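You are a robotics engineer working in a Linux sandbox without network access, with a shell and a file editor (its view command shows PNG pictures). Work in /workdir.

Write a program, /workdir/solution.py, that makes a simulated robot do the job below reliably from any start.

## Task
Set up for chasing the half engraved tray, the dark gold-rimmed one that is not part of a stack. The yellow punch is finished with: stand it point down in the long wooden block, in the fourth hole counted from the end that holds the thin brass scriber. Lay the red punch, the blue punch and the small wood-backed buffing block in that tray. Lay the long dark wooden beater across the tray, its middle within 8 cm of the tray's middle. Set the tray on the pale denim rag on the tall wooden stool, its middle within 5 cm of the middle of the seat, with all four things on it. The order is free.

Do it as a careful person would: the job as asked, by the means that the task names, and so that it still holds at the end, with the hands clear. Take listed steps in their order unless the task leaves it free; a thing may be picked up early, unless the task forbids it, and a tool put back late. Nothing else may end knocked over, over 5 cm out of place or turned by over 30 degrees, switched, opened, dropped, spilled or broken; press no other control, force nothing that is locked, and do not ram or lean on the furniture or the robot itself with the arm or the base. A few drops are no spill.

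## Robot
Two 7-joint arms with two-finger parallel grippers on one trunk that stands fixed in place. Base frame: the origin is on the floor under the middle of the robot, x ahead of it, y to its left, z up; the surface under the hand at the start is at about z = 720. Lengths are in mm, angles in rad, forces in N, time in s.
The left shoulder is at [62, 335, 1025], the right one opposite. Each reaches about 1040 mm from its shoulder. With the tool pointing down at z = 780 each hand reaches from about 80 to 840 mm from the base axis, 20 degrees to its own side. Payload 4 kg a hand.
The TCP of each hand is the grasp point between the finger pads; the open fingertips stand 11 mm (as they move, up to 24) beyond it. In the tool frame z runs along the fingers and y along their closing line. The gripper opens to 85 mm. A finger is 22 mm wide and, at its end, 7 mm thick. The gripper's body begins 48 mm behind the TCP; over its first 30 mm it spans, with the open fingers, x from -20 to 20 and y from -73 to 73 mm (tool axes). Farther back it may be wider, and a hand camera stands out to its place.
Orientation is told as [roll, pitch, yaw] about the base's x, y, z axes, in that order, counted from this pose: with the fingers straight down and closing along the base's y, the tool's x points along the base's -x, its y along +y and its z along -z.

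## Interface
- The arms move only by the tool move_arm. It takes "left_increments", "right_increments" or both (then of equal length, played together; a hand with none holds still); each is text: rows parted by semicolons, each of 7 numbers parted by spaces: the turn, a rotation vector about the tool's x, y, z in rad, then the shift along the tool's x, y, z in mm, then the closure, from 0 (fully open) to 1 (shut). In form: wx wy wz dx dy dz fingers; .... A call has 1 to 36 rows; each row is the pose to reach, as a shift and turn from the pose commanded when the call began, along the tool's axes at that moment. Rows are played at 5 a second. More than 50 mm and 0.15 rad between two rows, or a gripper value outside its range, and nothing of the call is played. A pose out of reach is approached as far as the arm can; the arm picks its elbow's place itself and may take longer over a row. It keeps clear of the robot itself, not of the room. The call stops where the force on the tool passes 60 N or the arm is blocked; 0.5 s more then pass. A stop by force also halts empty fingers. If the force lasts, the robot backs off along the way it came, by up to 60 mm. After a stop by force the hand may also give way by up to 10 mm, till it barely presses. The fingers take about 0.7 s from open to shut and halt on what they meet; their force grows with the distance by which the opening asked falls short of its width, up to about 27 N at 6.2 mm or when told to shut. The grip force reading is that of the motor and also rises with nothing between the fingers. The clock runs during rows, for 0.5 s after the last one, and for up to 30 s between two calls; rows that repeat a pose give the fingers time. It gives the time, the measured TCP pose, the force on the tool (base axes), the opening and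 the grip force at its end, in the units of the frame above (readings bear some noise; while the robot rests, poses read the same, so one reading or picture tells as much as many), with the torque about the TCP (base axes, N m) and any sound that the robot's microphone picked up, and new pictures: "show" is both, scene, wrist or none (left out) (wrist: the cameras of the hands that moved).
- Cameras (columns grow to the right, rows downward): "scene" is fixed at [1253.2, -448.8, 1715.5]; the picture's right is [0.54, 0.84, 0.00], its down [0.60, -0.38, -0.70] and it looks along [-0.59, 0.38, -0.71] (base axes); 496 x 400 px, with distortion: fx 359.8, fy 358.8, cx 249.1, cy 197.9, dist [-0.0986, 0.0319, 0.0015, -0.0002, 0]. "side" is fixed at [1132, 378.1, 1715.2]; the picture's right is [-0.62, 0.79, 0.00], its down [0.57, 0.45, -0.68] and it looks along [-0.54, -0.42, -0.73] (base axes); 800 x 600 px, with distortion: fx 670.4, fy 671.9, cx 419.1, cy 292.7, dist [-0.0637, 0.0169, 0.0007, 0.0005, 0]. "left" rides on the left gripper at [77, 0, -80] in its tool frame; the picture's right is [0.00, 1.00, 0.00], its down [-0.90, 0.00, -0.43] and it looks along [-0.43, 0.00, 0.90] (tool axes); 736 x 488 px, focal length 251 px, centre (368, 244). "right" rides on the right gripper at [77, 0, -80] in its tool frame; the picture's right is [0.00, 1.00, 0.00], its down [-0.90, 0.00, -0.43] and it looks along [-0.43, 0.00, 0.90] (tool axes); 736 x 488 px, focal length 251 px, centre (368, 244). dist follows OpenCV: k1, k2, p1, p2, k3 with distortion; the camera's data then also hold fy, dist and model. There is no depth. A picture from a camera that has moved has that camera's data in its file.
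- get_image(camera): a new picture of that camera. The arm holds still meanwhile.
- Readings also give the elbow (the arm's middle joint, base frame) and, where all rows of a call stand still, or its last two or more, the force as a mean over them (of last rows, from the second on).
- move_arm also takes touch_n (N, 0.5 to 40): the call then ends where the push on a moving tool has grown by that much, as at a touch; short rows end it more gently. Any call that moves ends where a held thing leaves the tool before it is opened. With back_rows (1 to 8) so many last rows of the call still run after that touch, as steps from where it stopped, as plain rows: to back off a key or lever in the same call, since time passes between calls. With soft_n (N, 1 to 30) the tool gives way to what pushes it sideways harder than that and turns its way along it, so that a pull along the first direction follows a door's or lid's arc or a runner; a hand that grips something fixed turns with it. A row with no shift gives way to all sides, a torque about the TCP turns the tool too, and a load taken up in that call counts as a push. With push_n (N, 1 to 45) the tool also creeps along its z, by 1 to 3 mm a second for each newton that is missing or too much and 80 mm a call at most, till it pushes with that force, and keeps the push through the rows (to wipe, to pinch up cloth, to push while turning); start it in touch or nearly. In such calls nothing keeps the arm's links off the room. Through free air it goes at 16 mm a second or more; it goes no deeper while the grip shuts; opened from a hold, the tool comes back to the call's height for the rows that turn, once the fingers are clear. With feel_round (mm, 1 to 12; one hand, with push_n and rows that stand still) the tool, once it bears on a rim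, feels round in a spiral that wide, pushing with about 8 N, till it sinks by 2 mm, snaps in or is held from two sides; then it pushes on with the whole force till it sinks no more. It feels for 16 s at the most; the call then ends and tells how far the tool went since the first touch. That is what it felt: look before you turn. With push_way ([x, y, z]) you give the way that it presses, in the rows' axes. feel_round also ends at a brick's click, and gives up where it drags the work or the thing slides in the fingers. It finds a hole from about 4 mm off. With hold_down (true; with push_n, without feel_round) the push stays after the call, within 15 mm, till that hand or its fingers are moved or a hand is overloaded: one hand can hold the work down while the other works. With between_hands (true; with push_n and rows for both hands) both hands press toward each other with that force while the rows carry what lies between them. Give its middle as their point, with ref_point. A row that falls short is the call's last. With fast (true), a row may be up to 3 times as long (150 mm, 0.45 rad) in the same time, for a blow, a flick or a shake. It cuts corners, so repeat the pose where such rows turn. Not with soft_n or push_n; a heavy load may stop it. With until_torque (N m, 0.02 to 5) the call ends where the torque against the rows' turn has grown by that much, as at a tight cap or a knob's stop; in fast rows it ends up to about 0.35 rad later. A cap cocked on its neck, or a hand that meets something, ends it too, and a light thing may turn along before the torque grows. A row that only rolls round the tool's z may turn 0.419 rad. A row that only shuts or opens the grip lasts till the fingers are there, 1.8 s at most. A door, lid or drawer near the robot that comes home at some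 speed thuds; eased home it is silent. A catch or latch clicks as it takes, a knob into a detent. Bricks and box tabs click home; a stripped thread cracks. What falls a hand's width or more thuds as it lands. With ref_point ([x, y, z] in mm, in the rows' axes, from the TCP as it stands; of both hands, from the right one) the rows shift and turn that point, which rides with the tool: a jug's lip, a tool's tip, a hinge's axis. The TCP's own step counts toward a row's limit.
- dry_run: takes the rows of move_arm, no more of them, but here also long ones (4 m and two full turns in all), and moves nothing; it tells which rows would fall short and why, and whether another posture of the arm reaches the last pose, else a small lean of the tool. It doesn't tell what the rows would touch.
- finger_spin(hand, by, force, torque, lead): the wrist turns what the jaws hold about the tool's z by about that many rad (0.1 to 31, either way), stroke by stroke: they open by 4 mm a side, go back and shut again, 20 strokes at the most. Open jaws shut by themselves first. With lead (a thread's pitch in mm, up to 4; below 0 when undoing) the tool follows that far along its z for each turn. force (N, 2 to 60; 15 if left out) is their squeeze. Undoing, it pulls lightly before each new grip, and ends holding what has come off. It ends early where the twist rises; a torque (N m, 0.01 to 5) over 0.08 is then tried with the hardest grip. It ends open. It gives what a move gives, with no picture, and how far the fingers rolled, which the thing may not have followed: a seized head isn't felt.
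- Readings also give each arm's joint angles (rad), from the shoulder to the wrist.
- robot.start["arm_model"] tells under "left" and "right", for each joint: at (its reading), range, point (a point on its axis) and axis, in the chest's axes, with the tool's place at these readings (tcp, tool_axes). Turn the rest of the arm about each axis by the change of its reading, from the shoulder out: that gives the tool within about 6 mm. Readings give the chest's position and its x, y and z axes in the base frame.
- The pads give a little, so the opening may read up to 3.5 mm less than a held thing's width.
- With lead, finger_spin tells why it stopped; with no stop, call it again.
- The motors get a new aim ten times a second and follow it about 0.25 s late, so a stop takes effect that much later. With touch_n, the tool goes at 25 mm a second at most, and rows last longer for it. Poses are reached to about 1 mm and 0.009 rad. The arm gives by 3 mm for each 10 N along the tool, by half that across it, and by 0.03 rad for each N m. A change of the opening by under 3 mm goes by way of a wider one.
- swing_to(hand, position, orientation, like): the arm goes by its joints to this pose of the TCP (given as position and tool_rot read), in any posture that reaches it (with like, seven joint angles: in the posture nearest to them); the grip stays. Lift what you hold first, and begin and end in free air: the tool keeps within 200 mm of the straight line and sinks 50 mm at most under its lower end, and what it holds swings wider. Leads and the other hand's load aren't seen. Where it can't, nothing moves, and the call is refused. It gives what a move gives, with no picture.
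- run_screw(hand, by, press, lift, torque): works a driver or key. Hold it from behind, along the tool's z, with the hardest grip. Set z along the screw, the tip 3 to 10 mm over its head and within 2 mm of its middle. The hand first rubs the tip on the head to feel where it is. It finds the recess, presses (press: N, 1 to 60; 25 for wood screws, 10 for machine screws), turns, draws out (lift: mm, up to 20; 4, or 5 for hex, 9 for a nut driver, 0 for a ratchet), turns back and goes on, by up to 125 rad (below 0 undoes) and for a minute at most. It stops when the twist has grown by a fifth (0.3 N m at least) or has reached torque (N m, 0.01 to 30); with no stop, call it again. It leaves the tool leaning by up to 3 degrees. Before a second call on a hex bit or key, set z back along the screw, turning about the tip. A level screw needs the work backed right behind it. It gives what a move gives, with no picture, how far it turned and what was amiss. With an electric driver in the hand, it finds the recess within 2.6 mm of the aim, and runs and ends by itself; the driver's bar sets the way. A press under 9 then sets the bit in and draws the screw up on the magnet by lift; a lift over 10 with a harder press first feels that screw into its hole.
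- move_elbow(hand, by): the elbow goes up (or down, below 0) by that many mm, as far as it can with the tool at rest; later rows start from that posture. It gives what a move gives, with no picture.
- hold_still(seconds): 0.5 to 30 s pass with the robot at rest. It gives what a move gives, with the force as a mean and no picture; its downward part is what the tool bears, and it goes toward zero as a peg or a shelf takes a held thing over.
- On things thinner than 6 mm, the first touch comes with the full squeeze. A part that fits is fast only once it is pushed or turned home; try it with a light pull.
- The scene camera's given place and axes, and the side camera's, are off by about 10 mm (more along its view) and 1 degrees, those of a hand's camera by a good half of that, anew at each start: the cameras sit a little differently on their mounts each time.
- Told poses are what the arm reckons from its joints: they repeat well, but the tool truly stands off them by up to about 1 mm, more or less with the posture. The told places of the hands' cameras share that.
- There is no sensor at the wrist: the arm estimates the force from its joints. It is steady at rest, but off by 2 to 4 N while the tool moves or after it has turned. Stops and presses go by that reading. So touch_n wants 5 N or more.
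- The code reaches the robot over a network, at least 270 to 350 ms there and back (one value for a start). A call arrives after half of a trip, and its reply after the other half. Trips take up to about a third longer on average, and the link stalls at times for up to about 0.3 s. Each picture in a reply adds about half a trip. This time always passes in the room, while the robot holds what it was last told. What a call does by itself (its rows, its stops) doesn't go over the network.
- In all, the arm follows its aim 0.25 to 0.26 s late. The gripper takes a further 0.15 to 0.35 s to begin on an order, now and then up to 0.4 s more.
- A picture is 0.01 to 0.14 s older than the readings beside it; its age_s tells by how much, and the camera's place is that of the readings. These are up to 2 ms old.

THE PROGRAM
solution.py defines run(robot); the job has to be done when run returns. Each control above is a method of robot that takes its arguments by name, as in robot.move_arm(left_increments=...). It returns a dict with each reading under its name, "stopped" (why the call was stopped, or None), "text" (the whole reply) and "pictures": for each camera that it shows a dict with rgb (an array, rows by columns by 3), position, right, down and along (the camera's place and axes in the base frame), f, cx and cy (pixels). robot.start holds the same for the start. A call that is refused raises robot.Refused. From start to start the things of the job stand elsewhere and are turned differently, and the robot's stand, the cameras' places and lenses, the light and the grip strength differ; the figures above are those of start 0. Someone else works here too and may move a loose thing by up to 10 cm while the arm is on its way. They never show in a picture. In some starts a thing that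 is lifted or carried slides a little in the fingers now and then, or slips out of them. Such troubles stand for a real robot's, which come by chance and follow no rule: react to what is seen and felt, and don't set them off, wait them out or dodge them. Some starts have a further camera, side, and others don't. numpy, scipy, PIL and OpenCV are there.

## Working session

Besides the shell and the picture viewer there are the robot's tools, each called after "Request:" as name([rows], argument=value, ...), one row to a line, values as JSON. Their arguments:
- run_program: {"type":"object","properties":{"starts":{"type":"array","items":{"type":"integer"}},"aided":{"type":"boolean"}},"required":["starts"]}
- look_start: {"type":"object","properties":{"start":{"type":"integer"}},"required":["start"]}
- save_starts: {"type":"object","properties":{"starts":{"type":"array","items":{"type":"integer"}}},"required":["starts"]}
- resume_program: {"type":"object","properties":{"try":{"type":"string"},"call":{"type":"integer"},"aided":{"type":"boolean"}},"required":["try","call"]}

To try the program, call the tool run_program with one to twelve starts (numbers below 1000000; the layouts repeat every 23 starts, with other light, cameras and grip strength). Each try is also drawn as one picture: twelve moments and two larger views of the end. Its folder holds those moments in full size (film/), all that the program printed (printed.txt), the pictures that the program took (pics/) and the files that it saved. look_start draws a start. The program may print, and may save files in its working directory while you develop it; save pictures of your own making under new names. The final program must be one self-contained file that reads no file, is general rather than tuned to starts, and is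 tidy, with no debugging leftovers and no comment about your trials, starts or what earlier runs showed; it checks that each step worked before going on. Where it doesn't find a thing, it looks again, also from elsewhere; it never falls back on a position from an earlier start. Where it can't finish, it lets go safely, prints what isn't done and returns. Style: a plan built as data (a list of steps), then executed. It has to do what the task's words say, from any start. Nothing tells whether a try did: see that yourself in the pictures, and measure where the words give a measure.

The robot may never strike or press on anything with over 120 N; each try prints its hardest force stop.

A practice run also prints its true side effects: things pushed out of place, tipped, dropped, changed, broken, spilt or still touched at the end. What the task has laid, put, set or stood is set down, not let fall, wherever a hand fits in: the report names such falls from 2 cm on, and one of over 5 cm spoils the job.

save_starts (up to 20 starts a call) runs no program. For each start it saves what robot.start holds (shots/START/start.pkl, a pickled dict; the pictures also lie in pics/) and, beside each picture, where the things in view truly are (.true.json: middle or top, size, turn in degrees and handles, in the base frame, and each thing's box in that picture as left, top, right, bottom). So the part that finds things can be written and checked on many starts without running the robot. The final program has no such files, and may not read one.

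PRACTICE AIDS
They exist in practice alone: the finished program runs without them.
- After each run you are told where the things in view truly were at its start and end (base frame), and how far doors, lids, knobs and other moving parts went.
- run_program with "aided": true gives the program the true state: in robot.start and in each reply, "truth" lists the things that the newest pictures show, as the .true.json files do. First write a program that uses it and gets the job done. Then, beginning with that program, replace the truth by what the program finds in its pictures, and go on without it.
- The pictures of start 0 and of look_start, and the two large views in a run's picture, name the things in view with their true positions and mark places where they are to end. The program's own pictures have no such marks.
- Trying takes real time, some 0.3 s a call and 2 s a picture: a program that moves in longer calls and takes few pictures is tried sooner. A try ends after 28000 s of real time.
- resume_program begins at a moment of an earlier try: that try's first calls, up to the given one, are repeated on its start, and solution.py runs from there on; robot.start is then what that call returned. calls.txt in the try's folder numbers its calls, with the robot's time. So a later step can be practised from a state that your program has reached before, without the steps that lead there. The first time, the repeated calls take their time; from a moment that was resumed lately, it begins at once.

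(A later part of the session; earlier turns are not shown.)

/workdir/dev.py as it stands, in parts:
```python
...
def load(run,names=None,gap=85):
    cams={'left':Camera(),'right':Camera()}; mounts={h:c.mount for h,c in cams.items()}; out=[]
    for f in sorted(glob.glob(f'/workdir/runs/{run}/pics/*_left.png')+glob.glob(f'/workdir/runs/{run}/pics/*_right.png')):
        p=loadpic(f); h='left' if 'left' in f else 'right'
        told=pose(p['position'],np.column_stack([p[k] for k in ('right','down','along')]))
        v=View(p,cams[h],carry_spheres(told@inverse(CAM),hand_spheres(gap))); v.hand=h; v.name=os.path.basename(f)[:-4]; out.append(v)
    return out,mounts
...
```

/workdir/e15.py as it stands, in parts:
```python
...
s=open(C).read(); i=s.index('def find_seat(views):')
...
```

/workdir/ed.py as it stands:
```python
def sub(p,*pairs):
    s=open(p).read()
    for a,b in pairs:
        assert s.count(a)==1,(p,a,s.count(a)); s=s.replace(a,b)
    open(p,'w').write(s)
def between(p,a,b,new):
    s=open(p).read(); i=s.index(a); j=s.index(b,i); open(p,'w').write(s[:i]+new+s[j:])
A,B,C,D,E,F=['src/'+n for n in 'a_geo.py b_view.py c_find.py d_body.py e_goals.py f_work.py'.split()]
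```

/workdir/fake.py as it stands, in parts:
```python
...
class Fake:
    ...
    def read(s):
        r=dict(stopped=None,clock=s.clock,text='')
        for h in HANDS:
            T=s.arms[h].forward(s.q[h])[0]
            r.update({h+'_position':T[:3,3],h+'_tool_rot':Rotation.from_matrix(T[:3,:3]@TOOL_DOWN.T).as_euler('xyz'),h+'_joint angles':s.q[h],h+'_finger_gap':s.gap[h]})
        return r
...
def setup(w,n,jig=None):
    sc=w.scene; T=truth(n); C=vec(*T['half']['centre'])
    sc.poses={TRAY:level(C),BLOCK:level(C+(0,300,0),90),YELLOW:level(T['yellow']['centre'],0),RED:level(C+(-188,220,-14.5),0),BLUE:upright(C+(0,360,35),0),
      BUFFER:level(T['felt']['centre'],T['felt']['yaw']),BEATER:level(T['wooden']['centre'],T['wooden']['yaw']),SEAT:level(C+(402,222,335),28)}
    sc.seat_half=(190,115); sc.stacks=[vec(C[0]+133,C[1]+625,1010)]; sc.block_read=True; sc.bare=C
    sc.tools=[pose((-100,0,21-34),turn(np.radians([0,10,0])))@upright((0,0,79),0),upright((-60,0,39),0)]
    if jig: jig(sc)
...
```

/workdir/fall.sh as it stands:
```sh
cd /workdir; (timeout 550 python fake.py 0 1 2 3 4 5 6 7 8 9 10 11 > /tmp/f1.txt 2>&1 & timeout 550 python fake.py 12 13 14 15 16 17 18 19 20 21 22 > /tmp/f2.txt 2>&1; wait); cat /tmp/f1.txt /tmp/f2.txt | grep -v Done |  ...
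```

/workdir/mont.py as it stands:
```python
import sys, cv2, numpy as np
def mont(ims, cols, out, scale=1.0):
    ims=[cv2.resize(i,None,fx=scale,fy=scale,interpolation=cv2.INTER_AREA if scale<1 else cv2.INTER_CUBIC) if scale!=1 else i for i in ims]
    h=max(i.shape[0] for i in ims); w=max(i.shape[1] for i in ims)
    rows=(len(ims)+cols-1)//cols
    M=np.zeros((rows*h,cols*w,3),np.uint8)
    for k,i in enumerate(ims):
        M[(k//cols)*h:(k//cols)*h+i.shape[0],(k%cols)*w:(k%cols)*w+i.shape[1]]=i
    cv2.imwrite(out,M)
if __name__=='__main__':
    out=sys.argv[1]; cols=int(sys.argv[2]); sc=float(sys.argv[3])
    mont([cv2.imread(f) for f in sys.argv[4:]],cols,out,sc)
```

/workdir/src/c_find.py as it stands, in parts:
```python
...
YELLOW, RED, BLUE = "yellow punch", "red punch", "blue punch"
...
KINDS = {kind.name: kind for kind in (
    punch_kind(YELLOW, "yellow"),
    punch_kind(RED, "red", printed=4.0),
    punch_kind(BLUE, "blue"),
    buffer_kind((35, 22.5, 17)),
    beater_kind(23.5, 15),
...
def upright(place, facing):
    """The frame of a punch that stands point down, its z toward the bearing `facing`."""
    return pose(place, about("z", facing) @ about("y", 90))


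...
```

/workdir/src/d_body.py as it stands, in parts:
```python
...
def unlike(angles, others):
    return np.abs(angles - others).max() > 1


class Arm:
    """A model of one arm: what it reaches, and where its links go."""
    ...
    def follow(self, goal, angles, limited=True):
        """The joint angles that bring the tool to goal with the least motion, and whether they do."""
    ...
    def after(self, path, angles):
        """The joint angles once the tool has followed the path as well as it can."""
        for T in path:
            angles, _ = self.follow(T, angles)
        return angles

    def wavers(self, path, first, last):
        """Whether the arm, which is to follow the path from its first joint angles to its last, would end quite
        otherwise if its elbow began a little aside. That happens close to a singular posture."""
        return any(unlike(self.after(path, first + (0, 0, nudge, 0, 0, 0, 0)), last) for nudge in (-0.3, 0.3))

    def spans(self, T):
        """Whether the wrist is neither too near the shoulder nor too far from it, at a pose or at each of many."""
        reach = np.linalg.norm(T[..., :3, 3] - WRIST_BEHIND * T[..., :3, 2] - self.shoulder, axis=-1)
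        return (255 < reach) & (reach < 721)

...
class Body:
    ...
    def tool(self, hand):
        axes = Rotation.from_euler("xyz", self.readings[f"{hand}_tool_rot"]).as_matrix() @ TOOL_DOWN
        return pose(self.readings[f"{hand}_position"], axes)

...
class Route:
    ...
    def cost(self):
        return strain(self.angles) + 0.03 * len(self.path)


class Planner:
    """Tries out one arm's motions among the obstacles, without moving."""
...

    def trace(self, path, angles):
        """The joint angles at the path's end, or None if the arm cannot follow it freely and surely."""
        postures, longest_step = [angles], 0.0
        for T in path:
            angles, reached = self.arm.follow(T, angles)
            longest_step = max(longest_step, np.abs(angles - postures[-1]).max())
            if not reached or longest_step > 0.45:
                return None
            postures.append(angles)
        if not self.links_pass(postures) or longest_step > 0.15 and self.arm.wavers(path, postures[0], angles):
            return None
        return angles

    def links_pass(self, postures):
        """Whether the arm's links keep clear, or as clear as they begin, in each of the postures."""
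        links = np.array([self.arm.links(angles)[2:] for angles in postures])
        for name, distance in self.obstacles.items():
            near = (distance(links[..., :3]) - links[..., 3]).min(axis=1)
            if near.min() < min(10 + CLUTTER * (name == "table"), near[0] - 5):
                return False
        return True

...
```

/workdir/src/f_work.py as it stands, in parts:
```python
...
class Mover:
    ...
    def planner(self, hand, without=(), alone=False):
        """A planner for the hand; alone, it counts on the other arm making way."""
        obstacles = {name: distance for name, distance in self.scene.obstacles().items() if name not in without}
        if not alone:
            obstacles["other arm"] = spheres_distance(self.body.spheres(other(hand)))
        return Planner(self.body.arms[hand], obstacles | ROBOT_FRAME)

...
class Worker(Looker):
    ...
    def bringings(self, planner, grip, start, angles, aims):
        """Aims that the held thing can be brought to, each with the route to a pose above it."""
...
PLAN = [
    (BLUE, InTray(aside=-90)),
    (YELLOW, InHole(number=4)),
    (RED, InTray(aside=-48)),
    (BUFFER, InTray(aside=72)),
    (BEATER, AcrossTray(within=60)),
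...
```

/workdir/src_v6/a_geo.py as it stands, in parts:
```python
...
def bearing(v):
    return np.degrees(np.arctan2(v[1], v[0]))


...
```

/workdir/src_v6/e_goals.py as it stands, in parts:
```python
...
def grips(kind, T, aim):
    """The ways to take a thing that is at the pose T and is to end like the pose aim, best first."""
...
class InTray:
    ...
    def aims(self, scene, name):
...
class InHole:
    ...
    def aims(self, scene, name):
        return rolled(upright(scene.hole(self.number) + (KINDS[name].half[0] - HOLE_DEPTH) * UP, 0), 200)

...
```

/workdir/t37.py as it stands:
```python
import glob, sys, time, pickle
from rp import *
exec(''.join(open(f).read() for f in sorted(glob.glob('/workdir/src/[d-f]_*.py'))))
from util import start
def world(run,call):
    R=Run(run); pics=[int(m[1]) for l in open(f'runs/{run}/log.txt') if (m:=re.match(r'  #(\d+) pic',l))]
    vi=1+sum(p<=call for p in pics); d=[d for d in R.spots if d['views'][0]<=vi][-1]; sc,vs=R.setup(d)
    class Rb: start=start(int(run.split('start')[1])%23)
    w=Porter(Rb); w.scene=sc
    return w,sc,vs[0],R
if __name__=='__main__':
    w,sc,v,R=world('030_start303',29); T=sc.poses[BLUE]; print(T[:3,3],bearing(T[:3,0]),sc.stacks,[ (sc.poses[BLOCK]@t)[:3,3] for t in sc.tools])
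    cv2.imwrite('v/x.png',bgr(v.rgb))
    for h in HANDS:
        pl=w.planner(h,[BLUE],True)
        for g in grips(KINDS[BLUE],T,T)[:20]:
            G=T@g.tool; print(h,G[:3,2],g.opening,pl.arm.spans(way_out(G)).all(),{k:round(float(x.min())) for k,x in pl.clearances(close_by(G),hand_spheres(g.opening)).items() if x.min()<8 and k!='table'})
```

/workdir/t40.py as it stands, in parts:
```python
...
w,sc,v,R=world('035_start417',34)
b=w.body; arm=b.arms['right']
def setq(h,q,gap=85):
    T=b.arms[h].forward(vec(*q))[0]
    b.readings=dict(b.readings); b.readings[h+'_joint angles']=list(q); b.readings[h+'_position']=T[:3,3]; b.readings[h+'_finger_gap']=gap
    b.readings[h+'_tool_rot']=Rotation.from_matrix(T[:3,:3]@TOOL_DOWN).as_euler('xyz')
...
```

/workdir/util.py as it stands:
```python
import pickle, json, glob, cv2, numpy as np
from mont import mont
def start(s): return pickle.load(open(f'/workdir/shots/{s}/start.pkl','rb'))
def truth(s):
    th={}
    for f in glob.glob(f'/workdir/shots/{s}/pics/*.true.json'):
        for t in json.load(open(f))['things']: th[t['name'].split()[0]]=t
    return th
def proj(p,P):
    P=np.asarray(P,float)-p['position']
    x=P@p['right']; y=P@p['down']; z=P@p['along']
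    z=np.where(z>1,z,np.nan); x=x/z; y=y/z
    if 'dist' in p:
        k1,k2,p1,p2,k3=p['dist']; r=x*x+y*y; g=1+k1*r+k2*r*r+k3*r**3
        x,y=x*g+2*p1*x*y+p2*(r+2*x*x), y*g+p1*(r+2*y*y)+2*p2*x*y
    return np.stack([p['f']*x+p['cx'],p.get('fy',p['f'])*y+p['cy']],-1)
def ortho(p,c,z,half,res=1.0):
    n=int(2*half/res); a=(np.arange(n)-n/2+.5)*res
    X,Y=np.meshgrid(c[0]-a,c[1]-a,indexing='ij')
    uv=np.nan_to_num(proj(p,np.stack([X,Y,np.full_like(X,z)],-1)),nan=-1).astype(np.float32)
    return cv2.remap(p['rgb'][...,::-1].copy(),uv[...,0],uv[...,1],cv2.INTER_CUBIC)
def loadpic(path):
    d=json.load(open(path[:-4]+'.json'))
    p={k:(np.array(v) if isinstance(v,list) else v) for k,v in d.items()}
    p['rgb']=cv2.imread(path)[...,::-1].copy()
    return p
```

```bash
cd /workdir; cat src/[a-f]_*.py > solution.py; for r in 506 508 512; do echo == $r; grep -n -B14 -A3 "VETO \(fly\|travel\)" runs/037_start$r/log.txt | grep -v spot | cut -c1-230; grep "VETO" runs/037_start$r/log.txt | grep -v "fly\|travel" | head -5; done
```

```text
== 506
227-  #105 move t=310 l n=10 p=[454.6  79.7 784.3] F=[ 1.9 -2.2  0.5] gap=21.8 gf=0 q=-0.05 0.97 -0.26 2.44 0.65 -0.96 2.10 left joints allow a turn about the tool's z of: [1.92, -6.283]
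228-  #106 move t=313 l n=11 touch p=[478.6  44.1 753.4] F=[-0.2  0.9  0.3] gap=21.8 gf=0 q=0.04 1.05 -0.27 2.32 0.57 -0.95 2.09 left joints allow a turn about the tool's z of: [2.443, -6.283]
229-  #107 move t=315 l n=1 p=[478.4  44.4 753.3] F=[ 0.3  0.1 -1. ] gap=4.4 gf=19 q=0.05 1.04 -0.27 2.32 0.56 -0.94 2.08 left joints allow a turn about the tool's z of: [2.443, -6.283]
230-  CLOSE tray True tool-grasp [0.6 0.3 0.3] z [ 42.8 -67.5 -60.2]
231-  #108 move t=318 r n=12 p=[ 478.5 -280.9  965. ] F=[ 0.2 -0.7 -0.7] gap=22.4 gf=0 q=-0.34 0.38 0.27 2.38 -1.54 1.09 1.47 right joints allow a turn about the tool's z of: [4.538, -1.571]
232-  TRAVEL qdiff 0.00
233-  #109 pic right yel[527. 216. 776.]/111.0/2 red[ 525. -142.  737.]/-11.0/90 hal[ 530. -100.  741.]/-90.0/0 blu[ 519. -188.  737.]/-100.0/90 fel[544. -29. 748.]/-11.0/0 woo[530. -98. 774.]/170.0/0
237-  #110 move t=322 r n=10 p=[ 478.1 -281.2  780. ] F=[ 0.1 -1.2 -1.7] gap=22.4 gf=0 q=-0.38 1.03 0.22 2.40 -1.91 1.29 2.15 right joints allow a turn about the tool's z of: [6.283, -1.047]
238-  #111 move t=325 r n=11 touch p=[ 508.9 -249.3  753.1] F=[0.5 0.1 0.3] gap=22.4 gf=0 q=-0.27 1.10 0.16 2.33 -2.06 1.27 2.14 right joints allow a turn about the tool's z of: [6.283, -1.396]
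239-  #112 move t=326 r n=1 p=[ 508.8 -249.6  753. ] F=[0.4 0.8 0.8] gap=3.1 gf=18 q=-0.26 1.09 0.16 2.33 -2.08 1.26 2.14 right joints allow a turn about the tool's z of: [6.283, -1.396]
240-  CLOSE tray True tool-grasp [ 0.2 -0.3  0. ] z [ 58.9  60.7 -53.4]
241:  VETO fly links/wavers n 53 52 step 0.18 links True q0 0.05 1.04 -0.27 2.32 0.56 -0.93 2.08 q1 -0.39 1.19 -1.73 0.52 0.99 1.15 2.43
242-  #113 move t=328 r n=1 p=[ 509.1 -249.3  753.5] F=[ 1.1  1.  -0.2] gap=22.1 gf=0 q=-0.27 1.10 0.15 2.33 -2.06 1.28 2.15 right joints allow a turn about the tool's z of: [6.283, -1.396]
243-  #114 move t=331 r n=10 p=[ 477.1 -280.5  865.4] F=[-0.2 -0.4  0.1] gap=22.1 gf=0 q=-0.35 0.73 0.26 2.44 -1.78 1.20 1.91 right joints allow a turn about the tool's z of: [5.061, -1.047]
244-  #115 move t=332 l n=1 p=[478.4  44.5 753.3] F=[-1.7 -0.3 -0.3] gap=22.1 gf=0 q=0.04 1.05 -0.27 2.32 0.57 -0.95 2.09 left joints allow a turn about the tool's z of: [2.443, -6.283]
  VETO <genexpr> links/wavers n 40 39 step 0.50 links True q0 0.52 0.04 0.01 1.21 0.00 1.89 2.63 q1 -0.21 0.14 0.40 1.50 2.80 -1.71 -0.96
  VETO <genexpr> reach n 41 43 step 0.95 links True q0 0.52 0.04 0.01 1.21 0.00 1.89 2.63 q1 -1.04 0.22 -0.68 1.12 2.93 -1.96 -1.27
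  VETO <genexpr> reach n 2 46 step 0.10 links True q0 0.52 0.04 0.01 1.21 0.00 1.89 2.63 q1 0.51 0.05 -0.00 1.11 0.00 1.96 2.63
  VETO <genexpr> links/wavers n 43 42 step 0.55 links True q0 0.52 0.05 -0.01 1.20 0.00 1.89 2.62 q1 0.05 0.07 0.08 1.36 2.78 -1.72 -1.60
  VETO <genexpr> reach n 24 44 step 1.18 links True q0 0.52 0.05 -0.01 1.20 0.00 1.89 2.62 q1 -0.63 1.11 -1.69 2.12 2.93 1.31 0.10
== 508
104-  #48 pic left yel[481. 220. 889.]/125.0/0 red[292. 120. 726.]/0.0/90 hal[ 480. -100.  741.]/-90.0/0 blu[ 464. -184.  737.]/78.0/90 fel[277. 204. 737.]/123.0/0 woo[ 563. -476.  735.]/6.0/0
106-  AIM [480.4 221.  776. ] -145
107-  #49 move t=150 r n=1 p=[464.4 208.6 903.7] F=[ 3.3 -0.9 -2.2] gap=12.6 gf=42 q=0.72 1.00 -0.66 1.99 -0.61 -1.33 0.62 right joints allow a turn about the tool's z of: [5.236, -3.491]
108-  #50 move t=153 r n=6 p=[462.5 209.2 838.3] F=[ 0.9 -2.5 -3.1] gap=12.6 gf=42 q=0.74 1.16 -0.60 1.96 -0.50 -1.41 0.54 right joints allow a turn about the tool's z of: [5.061, -3.84]
109-  #51 move t=159 r n=24 touch p=[463.6 209.6 787.7] F=[ 0.8 -0.3  0.7] gap=12.6 gf=42 q=0.76 1.27 -0.56 1.91 -0.44 -1.45 0.51 right joints allow a turn about the tool's z of: [4.887, -4.014] | stopped in row 24 (right hand): t
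110-  #52 move t=161 r n=8 p=[459.7 205.3 789.1] F=[2.4 2.4 0.2] gap=12.6 gf=42 q=0.77 1.29 -0.55 1.93 -0.43 -1.51 0.48 right joints allow a turn about the tool's z of: [4.887, -4.014]
111-  INSERT True [-3.8 -3.8 -2.3]
112-  #53 move t=162 r n=1 p=[459.2 204.9 788.2] F=[ 1.4 -1.2  0.1] gap=36.3 gf=0 q=0.77 1.29 -0.55 1.93 -0.43 -1.51 0.48 right joints allow a turn about the tool's z of: [4.887, -4.014]
113-  #54 move t=165 r n=10 p=[419.2 176.1 888.7] F=[0.3 0.1 0.7] gap=36.3 gf=0 q=0.76 1.05 -0.67 2.14 -0.59 -1.54 0.52 right joints allow a turn about the tool's z of: [5.236, -3.316]
114-  #55 move t=173 r n=24 p=[ 411.  -101.6 1099.1] F=[-3.5  3.2 -0.1] gap=36.3 gf=0 q=-0.80 0.40 -1.09 1.76 -0.53 1.11 -0.19 right joints allow a turn about the tool's z of: [3.142, -4.887]
115-  #56 move t=177 r n=13 p=[ 350.9 -429.6 1100.4] F=[-0.5  3.1  1.6] gap=36.3 gf=0 q=-1.02 0.01 -0.69 1.68 0.01 1.46 -0.72 right joints allow a turn about the tool's z of: [2.269, -3.665]
116-  TRAVEL qdiff 0.06
117-  #57 move t=183 l n=24 p=[ 417.9  158.5 1076.5] F=[-0.3  0.8 -2.7] gap=85.1 gf=0 q=-0.95 -0.55 -1.37 1.99 0.08 0.74 -0.96 left joints allow a turn about the tool's z of: [4.712, -0.698]
118:  VETO travel links/wavers n 9 8 step 0.10 links False q0 -0.95 -0.55 -1.37 1.99 0.08 0.74 -0.96 q1 -1.27 -0.98 -1.70 1.96 -0.21 0.80 -1.28
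119-SETBACK the left arm cannot go on from the posture that it has taken
120-STEP yellow punch cpu=24
121-  #58 move t=188 l n=13 p=[ 386.1  315.9 1005.9] F=[-1.6  0.7 -0.5] gap=85.1 gf=0 q=1.26 -0.91 1.19 2.40 0.49 0.52 0.49 left joints allow a turn about the tool's z of: [3.84, -5.76]
--
227-  #108 move t=343 l n=10 p=[397.5  77.6 783.6] F=[ 0.9  3.4 -3.4] gap=21.8 gf=0 q=-0.53 1.18 -0.78 2.40 0.56 -0.44 2.42 left joints allow a turn about the tool's z of: [1.396, -6.283]
228-  #109 move t=346 l n=11 touch p=[408.6  36.9 753. ] F=[1.  0.6 0.1] gap=21.8 gf=0 q=-0.37 1.25 -0.73 2.33 0.47 -0.55 2.46 left joints allow a turn about the tool's z of: [1.92, -6.283]
229-  #110 move t=348 l n=1 p=[409.   36.1 754. ] F=[ 1.  -2.6  3.3] gap=3.0 gf=38 q=-0.35 1.23 -0.73 2.33 0.45 -0.54 2.45 left joints allow a turn about the tool's z of: [1.92, -6.283]
230-  CLOSE tray True tool-grasp [ 0.1 -1.3  1. ] z [ 21.6 -76.6 -60.6]
231-  #111 move t=351 r n=12 p=[ 441.  -282.7  964.8] F=[-0.3  0.  -4.2] gap=21.8 gf=0 q=-1.26 0.50 -0.82 2.39 -1.32 0.67 1.38 right joints allow a turn about the tool's z of: [4.538, -4.363]
232-  TRAVEL qdiff 0.12
233-  #112 pic right yel[477. 217. 776.]/126.0/2 red[ 474. -140.  738.]/-34.0/91 hal[ 480. -100.  741.]/-90.0/0 blu[ 464. -184.  738.]/78.0/90 fel[495. -28. 749.]/168.0/0 woo[484. -96. 775.]/-12.0/1
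237-  #113 move t=355 r n=10 p=[ 442.  -282.7  779.2] F=[-2.8 -0.2 -4.1] gap=21.8 gf=0 q=-1.00 1.13 -0.48 2.42 -1.95 0.64 2.49 right joints allow a turn about the tool's z of: [6.283, -0.698]
238-  #114 move t=358 r n=11 touch p=[ 469.5 -247.9  753.6] F=[1. 0. 0.] gap=21.8 gf=0 q=-0.83 1.21 -0.46 2.37 -2.14 0.72 2.59 right joints allow a turn about the tool's z of: [6.283, -0.698]
239-  #115 move t=360 r n=1 p=[ 469.5 -248.5  753.8] F=[ 0.1 -1.1 -0.4] gap=4.4 gf=40 q=-0.82 1.20 -0.46 2.38 -2.16 0.72 2.60 right joints allow a turn about the tool's z of: [6.283, -0.698]
240-  CLOSE tray True tool-grasp [-0.1 -0.1  0.8] z [ 54.8  64.5 -53.3]
241:  VETO fly links/wavers n 53 52 step 0.28 links True q0 -0.82 1.20 -0.46 2.38 -2.16 0.72 2.60 q1 0.06 0.99 -0.48 0.47 -0.25 0.91 -0.42
242-  #116 move t=362 r n=1 p=[ 469.8 -248.   753.6] F=[-0.2  2.4 -0.7] gap=21.8 gf=0 q=-0.83 1.21 -0.46 2.37 -2.13 0.72 2.59 right joints allow a turn about the tool's z of: [6.283, -0.698]
243-  #117 move t=365 r n=10 p=[ 441.2 -281.8  866. ] F=[ 1.1  0.8 -2. ] gap=21.8 gf=0 q=-1.12 0.87 -0.69 2.46 -1.77 0.52 2.10 right joints allow a turn about the tool's z of: [6.283, -1.047]
244-  #118 move t=367 l n=1 p=[409.   37.2 752.8] F=[ 2.6  1.  -0.9] gap=21.8 gf=0 q=-0.37 1.25 -0.73 2.33 0.47 -0.54 2.46 left joints allow a turn about the tool's z of: [1.92, -6.283]
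  VETO <genexpr> reach n 22 39 step 0.86 links True q0 0.55 0.16 -0.08 1.08 0.01 1.90 2.52 q1 -0.46 0.19 -0.54 1.31 1.43 0.02 0.86
  VETO <genexpr> reach n 41 43 step 0.93 links True q0 0.55 0.16 -0.08 1.08 0.01 1.90 2.52 q1 -1.04 0.22 -0.68 1.12 2.93 -1.96 -1.27
  VETO <genexpr> reach n 2 46 step 0.08 links True q0 0.55 0.16 -0.08 1.08 0.01 1.90 2.52 q1 0.59 0.15 -0.02 1.00 0.00 1.96 2.53
  VETO <genexpr> links/wavers n 43 42 step 0.54 links True q0 0.47 0.07 -0.07 1.18 0.01 1.89 2.60 q1 -0.03 0.07 -0.01 1.35 2.79 -1.72 -1.60
  VETO <genexpr> reach n 24 44 step 1.14 links True q0 0.47 0.07 -0.07 1.18 0.01 1.89 2.60 q1 -0.62 1.13 -1.70 2.12 2.93 1.30 0.11
== 512
  VETO <genexpr> links/wavers n 40 39 step 0.85 links True q0 0.61 0.20 -0.05 1.02 0.01 1.92 2.49 q1 -1.46 0.66 -1.72 1.46 0.32 1.68 1.35
  VETO <genexpr> reach n 41 43 step 0.82 links True q0 0.61 0.20 -0.05 1.02 0.01 1.92 2.49 q1 -1.04 0.22 -0.67 1.12 2.93 -1.96 -1.27
  VETO <genexpr> reach n 2 46 step 0.07 links True q0 0.61 0.20 -0.05 1.02 0.01 1.92 2.49 q1 0.64 0.19 -0.01 0.95 0.00 1.96 2.49
  VETO <genexpr> reach n 23 42 step 0.13 links True q0 1.53 -0.12 0.93 1.32 0.10 1.89 2.57 q1 1.11 0.01 0.93 1.36 1.19 -0.01 0.75
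  VETO <genexpr> reach n 24 44 step 1.25 links True q0 1.53 -0.12 0.93 1.32 0.10 1.89 2.57 q1 -0.68 1.11 -1.69 2.15 2.93 1.32 0.16
```

```bash
cd /workdir; python - <<'EOF'
import glob,re
n=0;bad=0;ns=0
for f in sorted(glob.glob('runs/0[23]*/log.txt')):
    last={}; first={}; cur={}
    L=open(f).read().split('\n'); hist={'l':[],'r':[]}
    for l in L:
        m=re.match(r'  #(\d+) (move|swin) t=\d+ (\w) n=(\d+).* q=((?:-?\d\.\d\d ){7})',l)
        if m: hist[m[3]].append((int(m[1]),int(m[4]),m[5])); h=m[3]
        m=re.match(r'  TRAVEL qdiff (\S+)$',l)
        if m:
            H=hist[h]; i=len(H)-2
            while i>=0 and H[i][1]==24 and H[i][0]==H[i+1][0]-1: i-=1
            if i<0: continue
            q0=[float(x) for x in H[i][2].split()]; n+=1; ns+=abs(q0[1])<0.1
            if float(m[1])>0.5: bad+=1; print(f[5:17],h,H[-1][0],m[1],'from',H[i][2],'to',H[-1][2])
print(n,ns,bad)
EOF
```

```text
025_start101 r 89 2.29 from 1.38 -0.36 1.22 1.48 -2.81 -1.77 3.04  to 2.73 -0.86 2.47 1.33 0.88 0.95 -1.09 
025_start101 l 329 0.58 from -0.33 0.26 -0.64 1.24 0.35 0.69 -0.23  to 1.00 0.47 0.13 2.02 0.82 1.13 -2.44 
025_start102 l 71 0.67 from -1.48 0.41 -0.93 2.40 -1.27 0.46 2.37  to 0.74 0.24 0.45 2.23 -0.18 0.70 -0.14 
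025_start102 r 106 1.95 from 1.32 -0.34 1.27 1.73 -2.82 -1.51 3.06  to 2.44 -0.22 2.80 2.36 -0.34 0.29 0.82 
025_start105 l 169 0.59 from -0.33 0.25 -0.63 1.25 0.33 0.69 -0.21  to 1.01 0.47 0.14 2.03 0.83 1.13 -2.42 
025_start16/ l 71 0.55 from -1.10 0.33 -0.58 2.39 -1.35 0.62 2.45  to 0.88 0.29 0.45 2.16 -0.19 0.73 -0.29 
025_start16/ r 151 3.32 from 2.89 -1.01 1.95 1.24 -2.55 -1.44 -1.57  to 1.76 -0.82 1.00 1.72 -2.45 -1.86 2.44 
027_start207 l 427 2.33 from -0.09 0.91 -0.21 2.50 0.73 -0.98 2.07  to 1.14 0.47 0.62 1.52 2.70 -0.83 -2.79 
027_start207 l 452 2.14 from -0.07 0.90 -0.17 2.50 0.75 -1.00 2.04  to 0.11 0.68 -1.11 1.47 0.86 1.00 -0.60 
027_start209 l 116 1.92 from 0.10 0.44 0.24 1.53 -0.50 1.41 2.14  to -1.46 -0.67 -2.18 1.97 0.42 0.83 -1.91 
027_start212 l 67 1.98 from 0.20 0.45 0.39 1.53 -0.56 1.44 2.20  to -1.46 -0.66 -2.19 1.97 0.43 0.83 -1.92 
027_start215 l 184 0.51 from -0.09 0.27 -0.46 1.20 0.23 0.68 -0.13  to 1.26 0.49 0.21 2.00 0.81 1.10 -2.39 
027_start216 l 142 0.67 from -0.37 0.26 -0.69 1.24 0.35 0.70 -0.22  to 1.04 0.48 0.19 2.03 0.81 1.11 -2.41 
027_start220 l 131 0.72 from 0.43 0.18 0.39 1.31 -0.19 0.66 0.14  to 1.69 0.73 1.20 2.06 0.23 0.80 -1.75 
030_start303 l 181 0.57 from 0.33 0.39 -0.01 2.32 0.01 0.42 -0.30  to -1.20 0.26 -1.10 2.27 -0.31 0.76 1.75 
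035_start417 r 43 2.94 from 0.83 0.61 0.18 1.87 0.25 0.44 2.21  to 1.76 2.07 2.26 1.61 -1.96 0.94 -0.18 
037_start506 l 143 0.52 from 0.53 0.38 0.52 1.05 -0.38 0.76 0.23  to -0.65 0.28 -0.16 2.39 -1.39 0.76 2.47 
037_start512 l 157 0.55 from -0.41 0.32 -0.90 1.22 0.54 0.73 -0.35  to 0.96 0.48 -0.07 2.01 0.90 1.20 -2.50 
1138 259 18
```

```bash
cd /workdir; cat > t47.py <<'EOF'
import glob, pickle
exec(''.join(open(f).read() for f in sorted(glob.glob('/workdir/src/[a-f]_*.py'))))
from util import start
np.set_printoptions(precision=2,suppress=True,linewidth=170)
for run in ('037_start506','037_start508'):
    f=open(f'runs/{run}/rec.pkl','rb')
    while True:
        try: k,d=pickle.load(f)
        except EOFError: break
        if k=='veto' and d['who']=='fly':
            h='left' if d['shoulder'][1]>0 else 'right'; a=Arm(start(int(run[-3:])%23),h); print(run,h)
            for n in (-.4,-.3,-.2,-.1,0,.1,.2,.3,.4):
                q=d['angles']+(0,0,n,0,0,0,0); qs=[]; oks=[]
                for T in d['path']: q,ok=a.follow(T,q); qs.append(q); oks.append(ok)
                qs=np.array(qs); print(n,q,all(oks),'step %.2f'%np.abs(np.diff(qs[2:],axis=0)).max(),'min|q6| %.2f'%np.abs(qs[:,5]).min())
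EOF
python t47.py; grep -A22 "CLOSE tray" runs/037_start506/log.txt | grep move | tail -12 | cut -c1-150
```

```text
037_start506 left
-0.4 [-0.4   1.15 -1.52  0.52  0.77  1.1   2.48] True step 0.11 min|q6| 0.03
-0.3 [-0.4   1.16 -1.57  0.52  0.82  1.11  2.47] True step 0.11 min|q6| 0.03
-0.2 [-0.4   1.17 -1.62  0.52  0.87  1.12  2.46] True step 0.13 min|q6| 0.04
-0.1 [-0.4   1.18 -1.67  0.52  0.93  1.13  2.45] True step 0.15 min|q6| 0.05
0 [-0.39  1.19 -1.73  0.52  0.99  1.15  2.43] True step 0.18 min|q6| 0.06
0.1 [-0.39  1.2  -1.78  0.52  1.04  1.16  2.42] True step 0.32 min|q6| 0.12
0.2 [-0.27  0.94 -0.39  0.54  2.69 -1.06 -0.31] True step 0.28 min|q6| 0.21
0.3 [-0.25  0.93 -0.31  0.54  2.62 -1.07 -0.29] True step 0.21 min|q6| 0.31
0.4 [-0.23  0.93 -0.23  0.54  2.53 -1.09 -0.27] True step 0.18 min|q6| 0.37
037_start508 right
-0.4 [-0.04  1.15 -1.46  0.46 -2.29 -0.97  2.43] True step 0.14 min|q6| 0.01
-0.3 [-0.04  1.16 -1.5   0.46 -2.24 -0.98  2.42] True step 0.14 min|q6| 0.01
-0.2 [-0.04  1.17 -1.55  0.46 -2.19 -0.99  2.41] True step 0.15 min|q6| 0.01
-0.1 [-0.04  1.18 -1.6   0.46 -2.14 -1.    2.4 ] True step 0.20 min|q6| 0.00
0 [ 0.06  0.99 -0.47  0.47 -0.25  0.91 -0.42] True step 0.28 min|q6| 0.19
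0.1 [ 0.06  0.99 -0.45  0.47 -0.27  0.91 -0.41] True step 0.18 min|q6| 0.34
0.2 [ 0.07  0.99 -0.43  0.47 -0.3   0.91 -0.4 ] True step 0.16 min|q6| 0.44
0.3 [ 0.07  0.98 -0.39  0.47 -0.34  0.92 -0.39] True step 0.15 min|q6| 0.51
0.4 [ 0.08  0.98 -0.36  0.48 -0.37  0.92 -0.38] True step 0.15 min|q6| 0.57
  #132 move t=386 r n=4 p=[ 913.3  -27.1 1139.9] F=[-1.1  6.6 -6.6] gap=2.7 gf=18 q=0.31 0.98 0.46 0.52 -1.08 0.87 -0.31 left joints allow a turn abou
  #133 move t=388 l n=5 touch p=[ 881.6  265.3 1116. ] F=[ 2.2 -8.  -4.6] gap=4.4 gf=20 q=-0.07 0.90 0.35 0.66 1.99 -1.15 -0.08 left joints allow a tu
  #133 move t=388 r n=5 touch p=[ 913.2  -26.9 1116.6] F=[-1.8  7.5 -3. ] gap=2.7 gf=17 q=0.32 0.97 0.43 0.61 -1.10 0.81 -0.23 left joints allow a tur
  #134 move t=391 l n=13 touch p=[ 880.4  265.9 1107.7] F=[ 1.2  0.1 -1.7] gap=4.4 gf=19 q=-0.06 0.90 0.35 0.69 1.99 -1.14 -0.06 left joints allow a t
  #134 move t=391 r n=13 touch p=[ 912.7  -26.3 1108. ] F=[ 0.4  1.8 -5. ] gap=2.7 gf=18 q=0.32 0.97 0.41 0.63 -1.11 0.79 -0.20 left joints allow a tu
  #135 move t=392 r n=1 p=[ 912.9  -26.5 1108.5] F=[0.  0.7 0. ] gap=22.1 gf=0 q=0.32 0.97 0.41 0.63 -1.11 0.79 -0.20 right joints allow a turn about 
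  #136 move t=395 r n=10 p=[ 878.2  -55.7 1217.6] F=[ 0.6 -0.7 -0.9] gap=22.1 gf=0 q=0.28 0.84 0.45 0.53 -1.01 0.98 -0.37 right joints allow a turn ab
  #137 move t=397 l n=1 p=[ 881.2  265.4 1106.7] F=[-1.1  0.6  1.8] gap=22.1 gf=0 q=-0.06 0.90 0.35 0.70 1.98 -1.13 -0.05 left joints allow a turn abo
  #138 move t=400 l n=10 p=[ 849.6  294.9 1220.3] F=[-0.3  0.  -0.9] gap=22.1 gf=0 q=-0.15 0.86 0.40 0.40 2.01 -1.37 -0.30 left joints allow a turn ab
  #139 move t=405 r n=17 p=[ 349.5 -428.9 1099.8] F=[ 0.  -1.4 -0.6] gap=22.1 gf=0 q=0.26 -0.04 0.57 1.72 0.02 1.46 0.31 right joints allow a turn abo
  #140 move t=412 l n=24 p=[ 830.2  268.2 1377.7] F=[0.5 3.5 3.8] gap=85.3 gf=0 q=0.55 0.47 0.70 0.97 -0.14 0.52 0.19 left joints allow a turn about t
  #141 move t=414 l n=4 p=[ 762.5  164.  1308.3] F=[1.7 3.2 2.1] gap=85.3 gf=0 q=0.53 0.38 0.52 1.05 -0.38 0.76 0.23 left joints allow a turn about th
```

```bash
cd /workdir; cat t40.py; cat > e16.py <<'EOF'
from ed import *
between(D,'    def wavers(self, path, first, last):','    def spans(self, T):','')
between(D,'    def trace(self, path, angles):','    def links_pass(self, postures):','''    def course(self, path, angles, longest_step=np.inf):
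        """The postures in which the arm follows the path freely, from these angles on; or None."""
        postures = [angles]
        for T in path:
            angles, reached = self.arm.follow(T, angles)
            if not reached or np.abs(angles - postures[-1]).max() > longest_step:
                return None
            postures.append(angles)
        return postures if self.links_pass(postures) else None

    def trace(self, path, angles):
        """The joint angles at the path's end, or None if the arm cannot follow it freely and surely."""
        postures = self.course(path, angles, longest_step=0.45)
        if postures is None:
            return None
        # Joints turn fast near a singular posture. There the arm may go either way, so both must be free.
        if np.abs(np.diff(postures, axis=0)).max(initial=0) > 0.15:
            for nudged in angles + np.outer((-0.3, 0.3), np.eye(7)[2]):
                if unlike(self.arm.after(path, nudged), postures[-1]) and self.course(path, nudged) is None:
                    return None
        return postures[-1]

''')
EOF
python e16.py; grep -n wavers src/*.py; python t40.py
```

```text
from t37 import *
np.set_printoptions(precision=2,suppress=True,linewidth=200)
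w,sc,v,R=world('035_start417',34)
b=w.body; arm=b.arms['right']
def setq(h,q,gap=85):
    T=b.arms[h].forward(vec(*q))[0]
    b.readings=dict(b.readings); b.readings[h+'_joint angles']=list(q); b.readings[h+'_position']=T[:3,3]; b.readings[h+'_finger_gap']=gap
    b.readings[h+'_tool_rot']=Rotation.from_matrix(T[:3,:3]@TOOL_DOWN).as_euler('xyz')
if __name__=='__main__':
  setq('left',(-0.71,0.00,-0.38,1.68,0.00,1.46,0.34)); setq('right',(0.83,0.61,0.18,1.87,0.25,0.44,2.21),12.4)
  print(arm.limits)
  T=sc.poses.pop(YELLOW); grip=replace(grips(KINDS[YELLOW],T,upright((0,0,0),0))[0],width=12.4)
  goal=PLAN[1][1]; pl=w.planner('right')
  for aim,route in itertools.islice(w.bringings(pl,grip,b.tool('right'),b.angles('right'),goal.aims(sc,YELLOW)),2):
    print('aim',bearing(aim[:3,2]),len(route.path),route.cost()); q=b.angles('right')
    for i,P in enumerate(route.path):
        q,_=arm.follow(P,q)
        if i%3==2 or i==len(route.path)-1: print(i+1,P[:3,3].round(),q)
[[-2.93  2.93]
 [-2.12  2.12]
 [-2.93  2.93]
 [ 0.2   2.48]
 [-2.93  2.93]
 [-1.96  1.96]
 [-2.93  2.93]]
aim -160.00000000000003 62 2.93920893749532
3 [522. -49. 900.] [0.74 0.53 0.12 1.7  0.22 0.67 2.32]
6 [557. -49. 971.] [0.67 0.5  0.09 1.49 0.18 0.9  2.43]
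9 [558. -31. 971.] [0.69 0.59 0.11 1.32 0.11 1.08 2.31]
12 [560. -13. 971.] [0.69 0.67 0.13 1.15 0.03 1.25 2.2 ]
15 [561.   5. 971.] [ 0.67  0.75  0.14  0.99 -0.05  1.38  2.08]
18 [562.  23. 971.] [ 0.64  0.81  0.14  0.87 -0.14  1.49  1.95]
21 [564.  41. 971.] [ 0.61  0.86  0.13  0.79 -0.23  1.54  1.81]
24 [565.  59. 971.] [ 0.59  0.87  0.12  0.76 -0.32  1.53  1.67]
27 [566.  77. 971.] [ 0.57  0.86  0.11  0.81 -0.41  1.46  1.55]
30 [567.  95. 971.] [ 0.55  0.83  0.1   0.91 -0.49  1.34  1.45]
33 [569. 113. 971.] [ 0.55  0.79  0.09  1.04 -0.57  1.18  1.37]
36 [570. 131. 971.] [ 0.56  0.74  0.08  1.18 -0.67  0.99  1.32]
39 [571. 149. 971.] [ 0.58  0.69  0.06  1.33 -0.78  0.78  1.29]
42 [572. 167. 971.] [ 0.6   0.66  0.01  1.46 -0.91  0.53  1.3 ]
45 [574. 185. 971.] [ 0.59  0.65 -0.13  1.57 -1.1   0.24  1.39]
48 [575. 203. 971.] [ 0.36  0.76 -0.67  1.63 -1.09 -0.28  1.45]
51 [576. 221. 971.] [ 0.41  0.85 -0.78  1.65 -0.92 -0.61  1.21]
54 [577. 239. 971.] [ 0.55  0.91 -0.76  1.61 -0.89 -0.88  1.08]
57 [579. 257. 971.] [ 0.7   0.99 -0.71  1.51 -0.92 -1.11  1.01]
60 [544. 263. 936.] [ 0.8   1.06 -0.68  1.52 -0.91 -1.26  0.91]
62 [509. 263. 901.] [ 0.85  1.11 -0.67  1.57 -0.89 -1.35  0.82]
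aim -175.00000000000003 46 2.730087981823327
3 [487. -49. 898.] [0.81 0.48 0.15 1.8  0.23 0.63 2.26]
6 [489. -13. 921.] [0.82 0.47 0.13 1.74 0.17 0.65 2.23]
9 [492.  67. 921.] [0.85 0.51 0.1  1.7  0.07 0.5  2.1 ]
12 [493. 140. 921.] [ 0.89  0.57  0.07  1.68 -0.04  0.33  1.97]
15 [493. 205. 921.] [ 0.92  0.64  0.05  1.65 -0.15  0.15  1.85]
18 [494. 260. 921.] [ 0.95  0.71  0.01  1.63 -0.27 -0.04  1.74]
21 [497. 302. 921.] [ 0.97  0.78 -0.04  1.6  -0.38 -0.22  1.62]
24 [501. 333. 921.] [ 0.99  0.86 -0.09  1.56 -0.48 -0.4   1.5 ]
27 [508. 352. 921.] [ 1.01  0.92 -0.13  1.52 -0.58 -0.56  1.38]
30 [514. 359. 921.] [ 1.04  0.98 -0.16  1.47 -0.7  -0.71  1.26]
33 [521. 354. 921.] [ 1.06  1.02 -0.19  1.43 -0.84 -0.84  1.16]
36 [524. 339. 921.] [ 1.09  1.05 -0.23  1.38 -0.99 -0.96  1.07]
39 [522. 314. 921.] [ 1.12  1.07 -0.26  1.34 -1.15 -1.1   0.99]
42 [512. 281. 921.] [ 1.14  1.08 -0.3   1.29 -1.32 -1.24  0.91]
45 [508. 269. 875.] [ 1.16  1.16 -0.29  1.26 -1.34 -1.28  0.81]
46 [508. 269. 851.] [ 1.16  1.2  -0.28  1.25 -1.33 -1.28  0.78]
```

```bash
cd /workdir; cat > t48.py <<'EOF'
from t40 import *
setq('left',(-0.71,0.00,-0.38,1.68,0.00,1.46,0.34)); setq('right',(0.83,0.61,0.18,1.87,0.25,0.44,2.21),12.4)
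T=sc.poses.pop(YELLOW); grip=replace(grips(KINDS[YELLOW],T,upright((0,0,0),0))[0],width=12.4)
goal=PLAN[1][1]; pl=w.planner('right'); new=Planner.trace
Planner.trace=lambda s,p,a: (c:=s.course(p,a,0.45)) and c[-1]
ch=list(itertools.islice(w.bringings(pl,grip,b.tool('right'),b.angles('right'),goal.aims(sc,YELLOW)),2))
for aim,route in ch:
    q=b.angles('right'); print('aim',bearing(aim[:3,2]),len(route.path),route.cost(),route.angles,'new:',new(pl,route.path,q))
    for n in np.arange(-.4,.41,.1): print('  %.1f'%n,arm.after(route.path,q+np.eye(7)[2]*n),pl.course(route.path,q+np.eye(7)[2]*n) is not None)
EOF
python t48.py; grep -n "#4[0-4] " runs/035_start417/log.txt | cut -c1-140
```

```text
aim -160.00000000000003 61 2.910290831059425 [ 0.85  1.12 -0.67  1.57 -0.89 -1.35  0.82] new: None
  -0.4 [ 0.86  1.11 -0.66  1.57 -0.9  -1.34  0.81] True
  -0.3 [ 0.85  1.12 -0.68  1.57 -0.89 -1.35  0.82] True
  -0.2 [ 0.84  1.12 -0.7   1.57 -0.88 -1.36  0.83] True
  -0.1 [ 0.85  1.12 -0.69  1.57 -0.89 -1.36  0.83] True
  -0.0 [ 0.85  1.12 -0.67  1.57 -0.89 -1.35  0.82] True
  0.1 [ 1.86  1.38  1.26  1.61 -2.93  0.03  1.57] False
  0.2 [ 1.86  1.38  1.26  1.61 -2.93  0.03  1.57] False
  0.3 [ 1.86  1.38  1.26  1.61 -2.93  0.03  1.57] False
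  0.4 [ 1.86  1.38  1.26  1.61 -2.93  0.03  1.57] False
aim -175.00000000000003 46 2.730087981823327 [ 1.16  1.2  -0.28  1.25 -1.33 -1.28  0.78] new: [ 1.16  1.2  -0.28  1.25 -1.33 -1.28  0.78]
  -0.4 [ 1.24  1.19 -0.13  1.25 -1.43 -1.18  0.76] True
  -0.3 [ 1.22  1.19 -0.17  1.25 -1.4  -1.21  0.76] True
  -0.2 [ 1.2   1.19 -0.21  1.25 -1.38 -1.23  0.77] True
  -0.1 [ 1.18  1.2  -0.25  1.25 -1.35 -1.26  0.77] True
  -0.0 [ 1.16  1.2  -0.28  1.25 -1.33 -1.28  0.78] True
  0.1 [ 1.15  1.21 -0.32  1.25 -1.3  -1.3   0.78] True
  0.2 [ 1.13  1.22 -0.36  1.25 -1.28 -1.33  0.79] True
  0.3 [ 1.11  1.23 -0.39  1.25 -1.25 -1.35  0.8 ] True
  0.4 [ 1.09  1.23 -0.44  1.25 -1.22 -1.37  0.81] True
85:  #40 move t=110 r n=6 p=[488.3 -49.  828.1] F=[0.  1.5 0.1] gap=12.4 gf=29 q=0.83 0.61 0.18 1.87 0.25 0.44 2.21 right joints allow a tur
86:  #41 move t=116 r n=24 p=[496.3  59.5 972.2] F=[ 0.1  1.4 -0.3] gap=12.4 gf=28 q=0.69 0.70 0.17 1.10 -0.35 1.36 1.67 right joints allow 
87:  #42 move t=122 r n=24 p=[505.  202.5 970.6] F=[ 0.4  0.4 -0.7] gap=12.4 gf=29 q=1.12 0.58 0.36 1.83 -2.48 0.27 2.38 right joints allow 
88:  #43 move t=130 r n=13 p=[508.2 264.5 901.6] F=[ 0.1 -0.2  0.5] gap=12.4 gf=29 q=1.76 2.07 2.26 1.61 -1.96 0.94 -0.18 right joints allow
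90:  #44 pic right yel[528. 272. 887.]/111.0/0 red[342. 170. 726.]/0.0/90 hal[530. -50. 741.]/-90.0/0 blu[ 524. -139.  737.]/-95.0/90 fel[36
```

```bash
cd /workdir; sed -i 's/sc.seat_half=(190,115); //; s/SEAT:level(C+(402,222,335),28)/SEAT:level(C+(404,220,335),38)/' fake.py; sh fall.sh | cut -c1-170; awk 'length>120' src/*.py; cat src/[a-f]_*.py > solution.py; cp solution.py sol_038.py; python -c "import solution"
```

```text
1 0 t=287 cpu=14 blue r 37/l64 >169 sw yell r -0/l18 >20 sw red  l 0/l0 >-11 buff l 85/l0 >-11 beat r 177/l0 >-11 [3s d=0 side110/sk10/sw12/in side-90/sk-30/sw12/out]
1 1 t=286 cpu=30 blue r 11/l64 >-0 sw yell r -0/l18 >35 sw red  l 0/l0 >0 buff l -124/l0 >-0 beat r -12/l0 >-0 [3s d=-10 side110/sk10/sw30/in side-94/sk-30/sw6/out]
1 2 t=287 cpu=18 blue r 40/l64 >168 sw yell r -0/l18 >20 sw red  l -0/l0 >-12 buff l 123/l15 >168 beat r 6/l0 >-12 [3s d=0 side118/sk-10/sw12/out side-94/sk-30/sw0/out]
1 3 t=282 cpu=17 blue r 39/l64 >175 yell r 0/l18 >5 sw red  l -0/l0 >-5 buff l -140/l0 >-5 beat r -165/l0 >-5 [3s d=0 side110/sk10/sw12/in side-94/sk-30/sw12/out] sw
1 4 t=278 cpu=13 blue r 39/l64 >175 sw yell r -0/l18 >20 sw red  l 90/l11 >85 buff l -4/l0 >-5 beat r 15/l0 >-5 [3s d=0 side110/sk10/sw12/in side-94/sk-30/sw12/out]
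1 5 t=284 cpu=18 blue r 40/l64 >168 yell r 0/l18 >20 sw red  l -0/l0 >-12 buff l 167/l15 >168 beat r 0/l0 >-12 [2s d=0 side118/sk-10/sw12/out side-94/sk-30/sw0/out]
1 6 t=280 cpu=19 blue r 42/l64 >174 yell r 0/l18 >20 sw red  l -0/l0 >-6 buff l 177/l15 >-96 beat r 68/l20 >-6 [2s d=0 side118/sk-10/sw12/out side-90/sk-30/sw6/out]
1 Setback: the left arm could not follow the tray from the posture that it is in.
1 7 t=328 cpu=22 blue r 42/l64 >174 yell r 0/l18 >20 sw red  l -0/l0 >-6 buff l 130/l0 >-6 beat r -155/l0 >-6 [3s d=0 side118/sk-10/sw12/out side-90/sk-30/sw6/out] [3s d=
1 8 t=288 cpu=13 blue r 40/l64 >168 sw yell r 0/l18 >20 sw red  l -0/l0 >-12 buff l 101/l15 >168 beat r -42/l0 >-12 [3s d=0 side118/sk-10/sw12/out side-94/sk-30/sw0/out]
1 9 t=296 cpu=22 blue r 44/l72 >-0 yell r -0/l18 >35 sw red  l -0/l0 >-0 buff l -170/l15 >-180 beat r 145/l0 >0 [3s d=0 side118/sk-10/sw18/out side-94/sk-20/sw12/out] sw
1 10 t=290 cpu=14 blue r 11/l64 >-0 yell r -0/l18 >20 sw red  l -0/l0 >0 buff l 155/l0 >0 beat r 7/l0 >0 [3s d=-10 side110/sk10/sw24/in side-94/sk-30/sw6/out]
1 11 t=275 cpu=19 blue r 42/l64 >174 yell r -0/l18 >20 sw red  l -0/l0 >-6 buff l -55/l0 >-6 beat r 15/l0 >-6 [3s d=0 side118/sk-10/sw12/out side-90/sk-30/sw6/out] sw
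1 12 t=282 cpu=14 blue r 37/l64 >169 sw yell r -0/l18 >20 red  l 0/l0 >-11 buff l -146/l0 >-11 beat r -42/l0 >-11 sw [3s d=0 side110/sk10/sw12/in side-90/sk-30/sw12/out]
1 13 t=310 cpu=23 blue r 44/l72 >-0 yell r -0/l18 >35 sw red  l -0/l0 >-0 buff l 124/l0 >0 beat r -154/l0 >0 [3s d=0 side118/sk-10/sw18/out side-94/sk-20/sw12/out]
1 14 t=281 cpu=15 blue r 37/l64 >169 sw yell r -0/l18 >20 red  l 0/l0 >-11 buff l -125/l0 >-11 beat r -2/l0 >-11 sw [4s d=0 side110/sk10/sw12/in side-90/sk-30/sw12/out]
1 15 t=280 cpu=21 blue r 42/l64 >174 yell r -0/l18 >20 sw sw sw red  l -0/l0 >-6 buff l -121/l15 >174 beat r -67/l0 >-6 [3s d=0 side118/sk-10/sw12/out side-90/sk-30/sw6/o
1 16 t=290 cpu=13 blue r 39/l64 >175 yell r -0/l18 >20 sw red  l 0/l0 >-5 buff l 132/l0 >-5 beat r -173/l0 >-5 [3s d=0 side110/sk10/sw12/in side-94/sk-30/sw12/out]
1 17 t=289 cpu=16 blue r 11/l64 >-0 yell r 0/l18 >20 sw red  l 0/l0 >-0 buff l -43/l0 >0 beat r 29/l0 >-0 [3s d=-10 side110/sk10/sw30/in side-94/sk-30/sw6/out]
1 18 t=285 cpu=15 blue r 11/l64 >0 yell r -0/l18 >20 sw red  l -0/l0 >0 buff l 59/l0 >0 beat r 161/l0 >0 [3s d=-10 side110/sk10/sw30/in side-94/sk-30/sw6/out]
1 19 t=280 cpu=13 blue r 37/l64 >169 yell r -0/l18 >20 red  l 0/l0 >-11 buff l -140/l0 >-11 beat r -11/l0 >-11 sw [3s d=0 side110/sk10/sw12/in side-90/sk-30/sw12/out]
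1 20 t=307 cpu=21 blue r 44/l72 >-0 yell r -0/l18 >35 sw red  l 180/l15 >0 buff l -164/l0 >-0 beat r -158/l0 >0 [2s d=0 side118/sk-10/sw18/out side-94/sk-20/sw12/out]
1 21 t=278 cpu=13 blue r 37/l64 >169 yell r -0/l18 >20 sw red  l 0/l0 >-11 buff l 8/l0 >-11 beat r 164/l0 >169 [3s d=0 side110/sk10/sw12/in side-90/sk-30/sw12/out]
1 22 t=287 cpu=13 blue r 39/l64 >175 sw yell r 0/l18 >20 sw red  l 0/l0 >-5 buff l 59/l0 >-5 beat r -154/l0 >-5 [2s d=0 side110/sk10/sw12/in side-94/sk-30/sw12/out]
```

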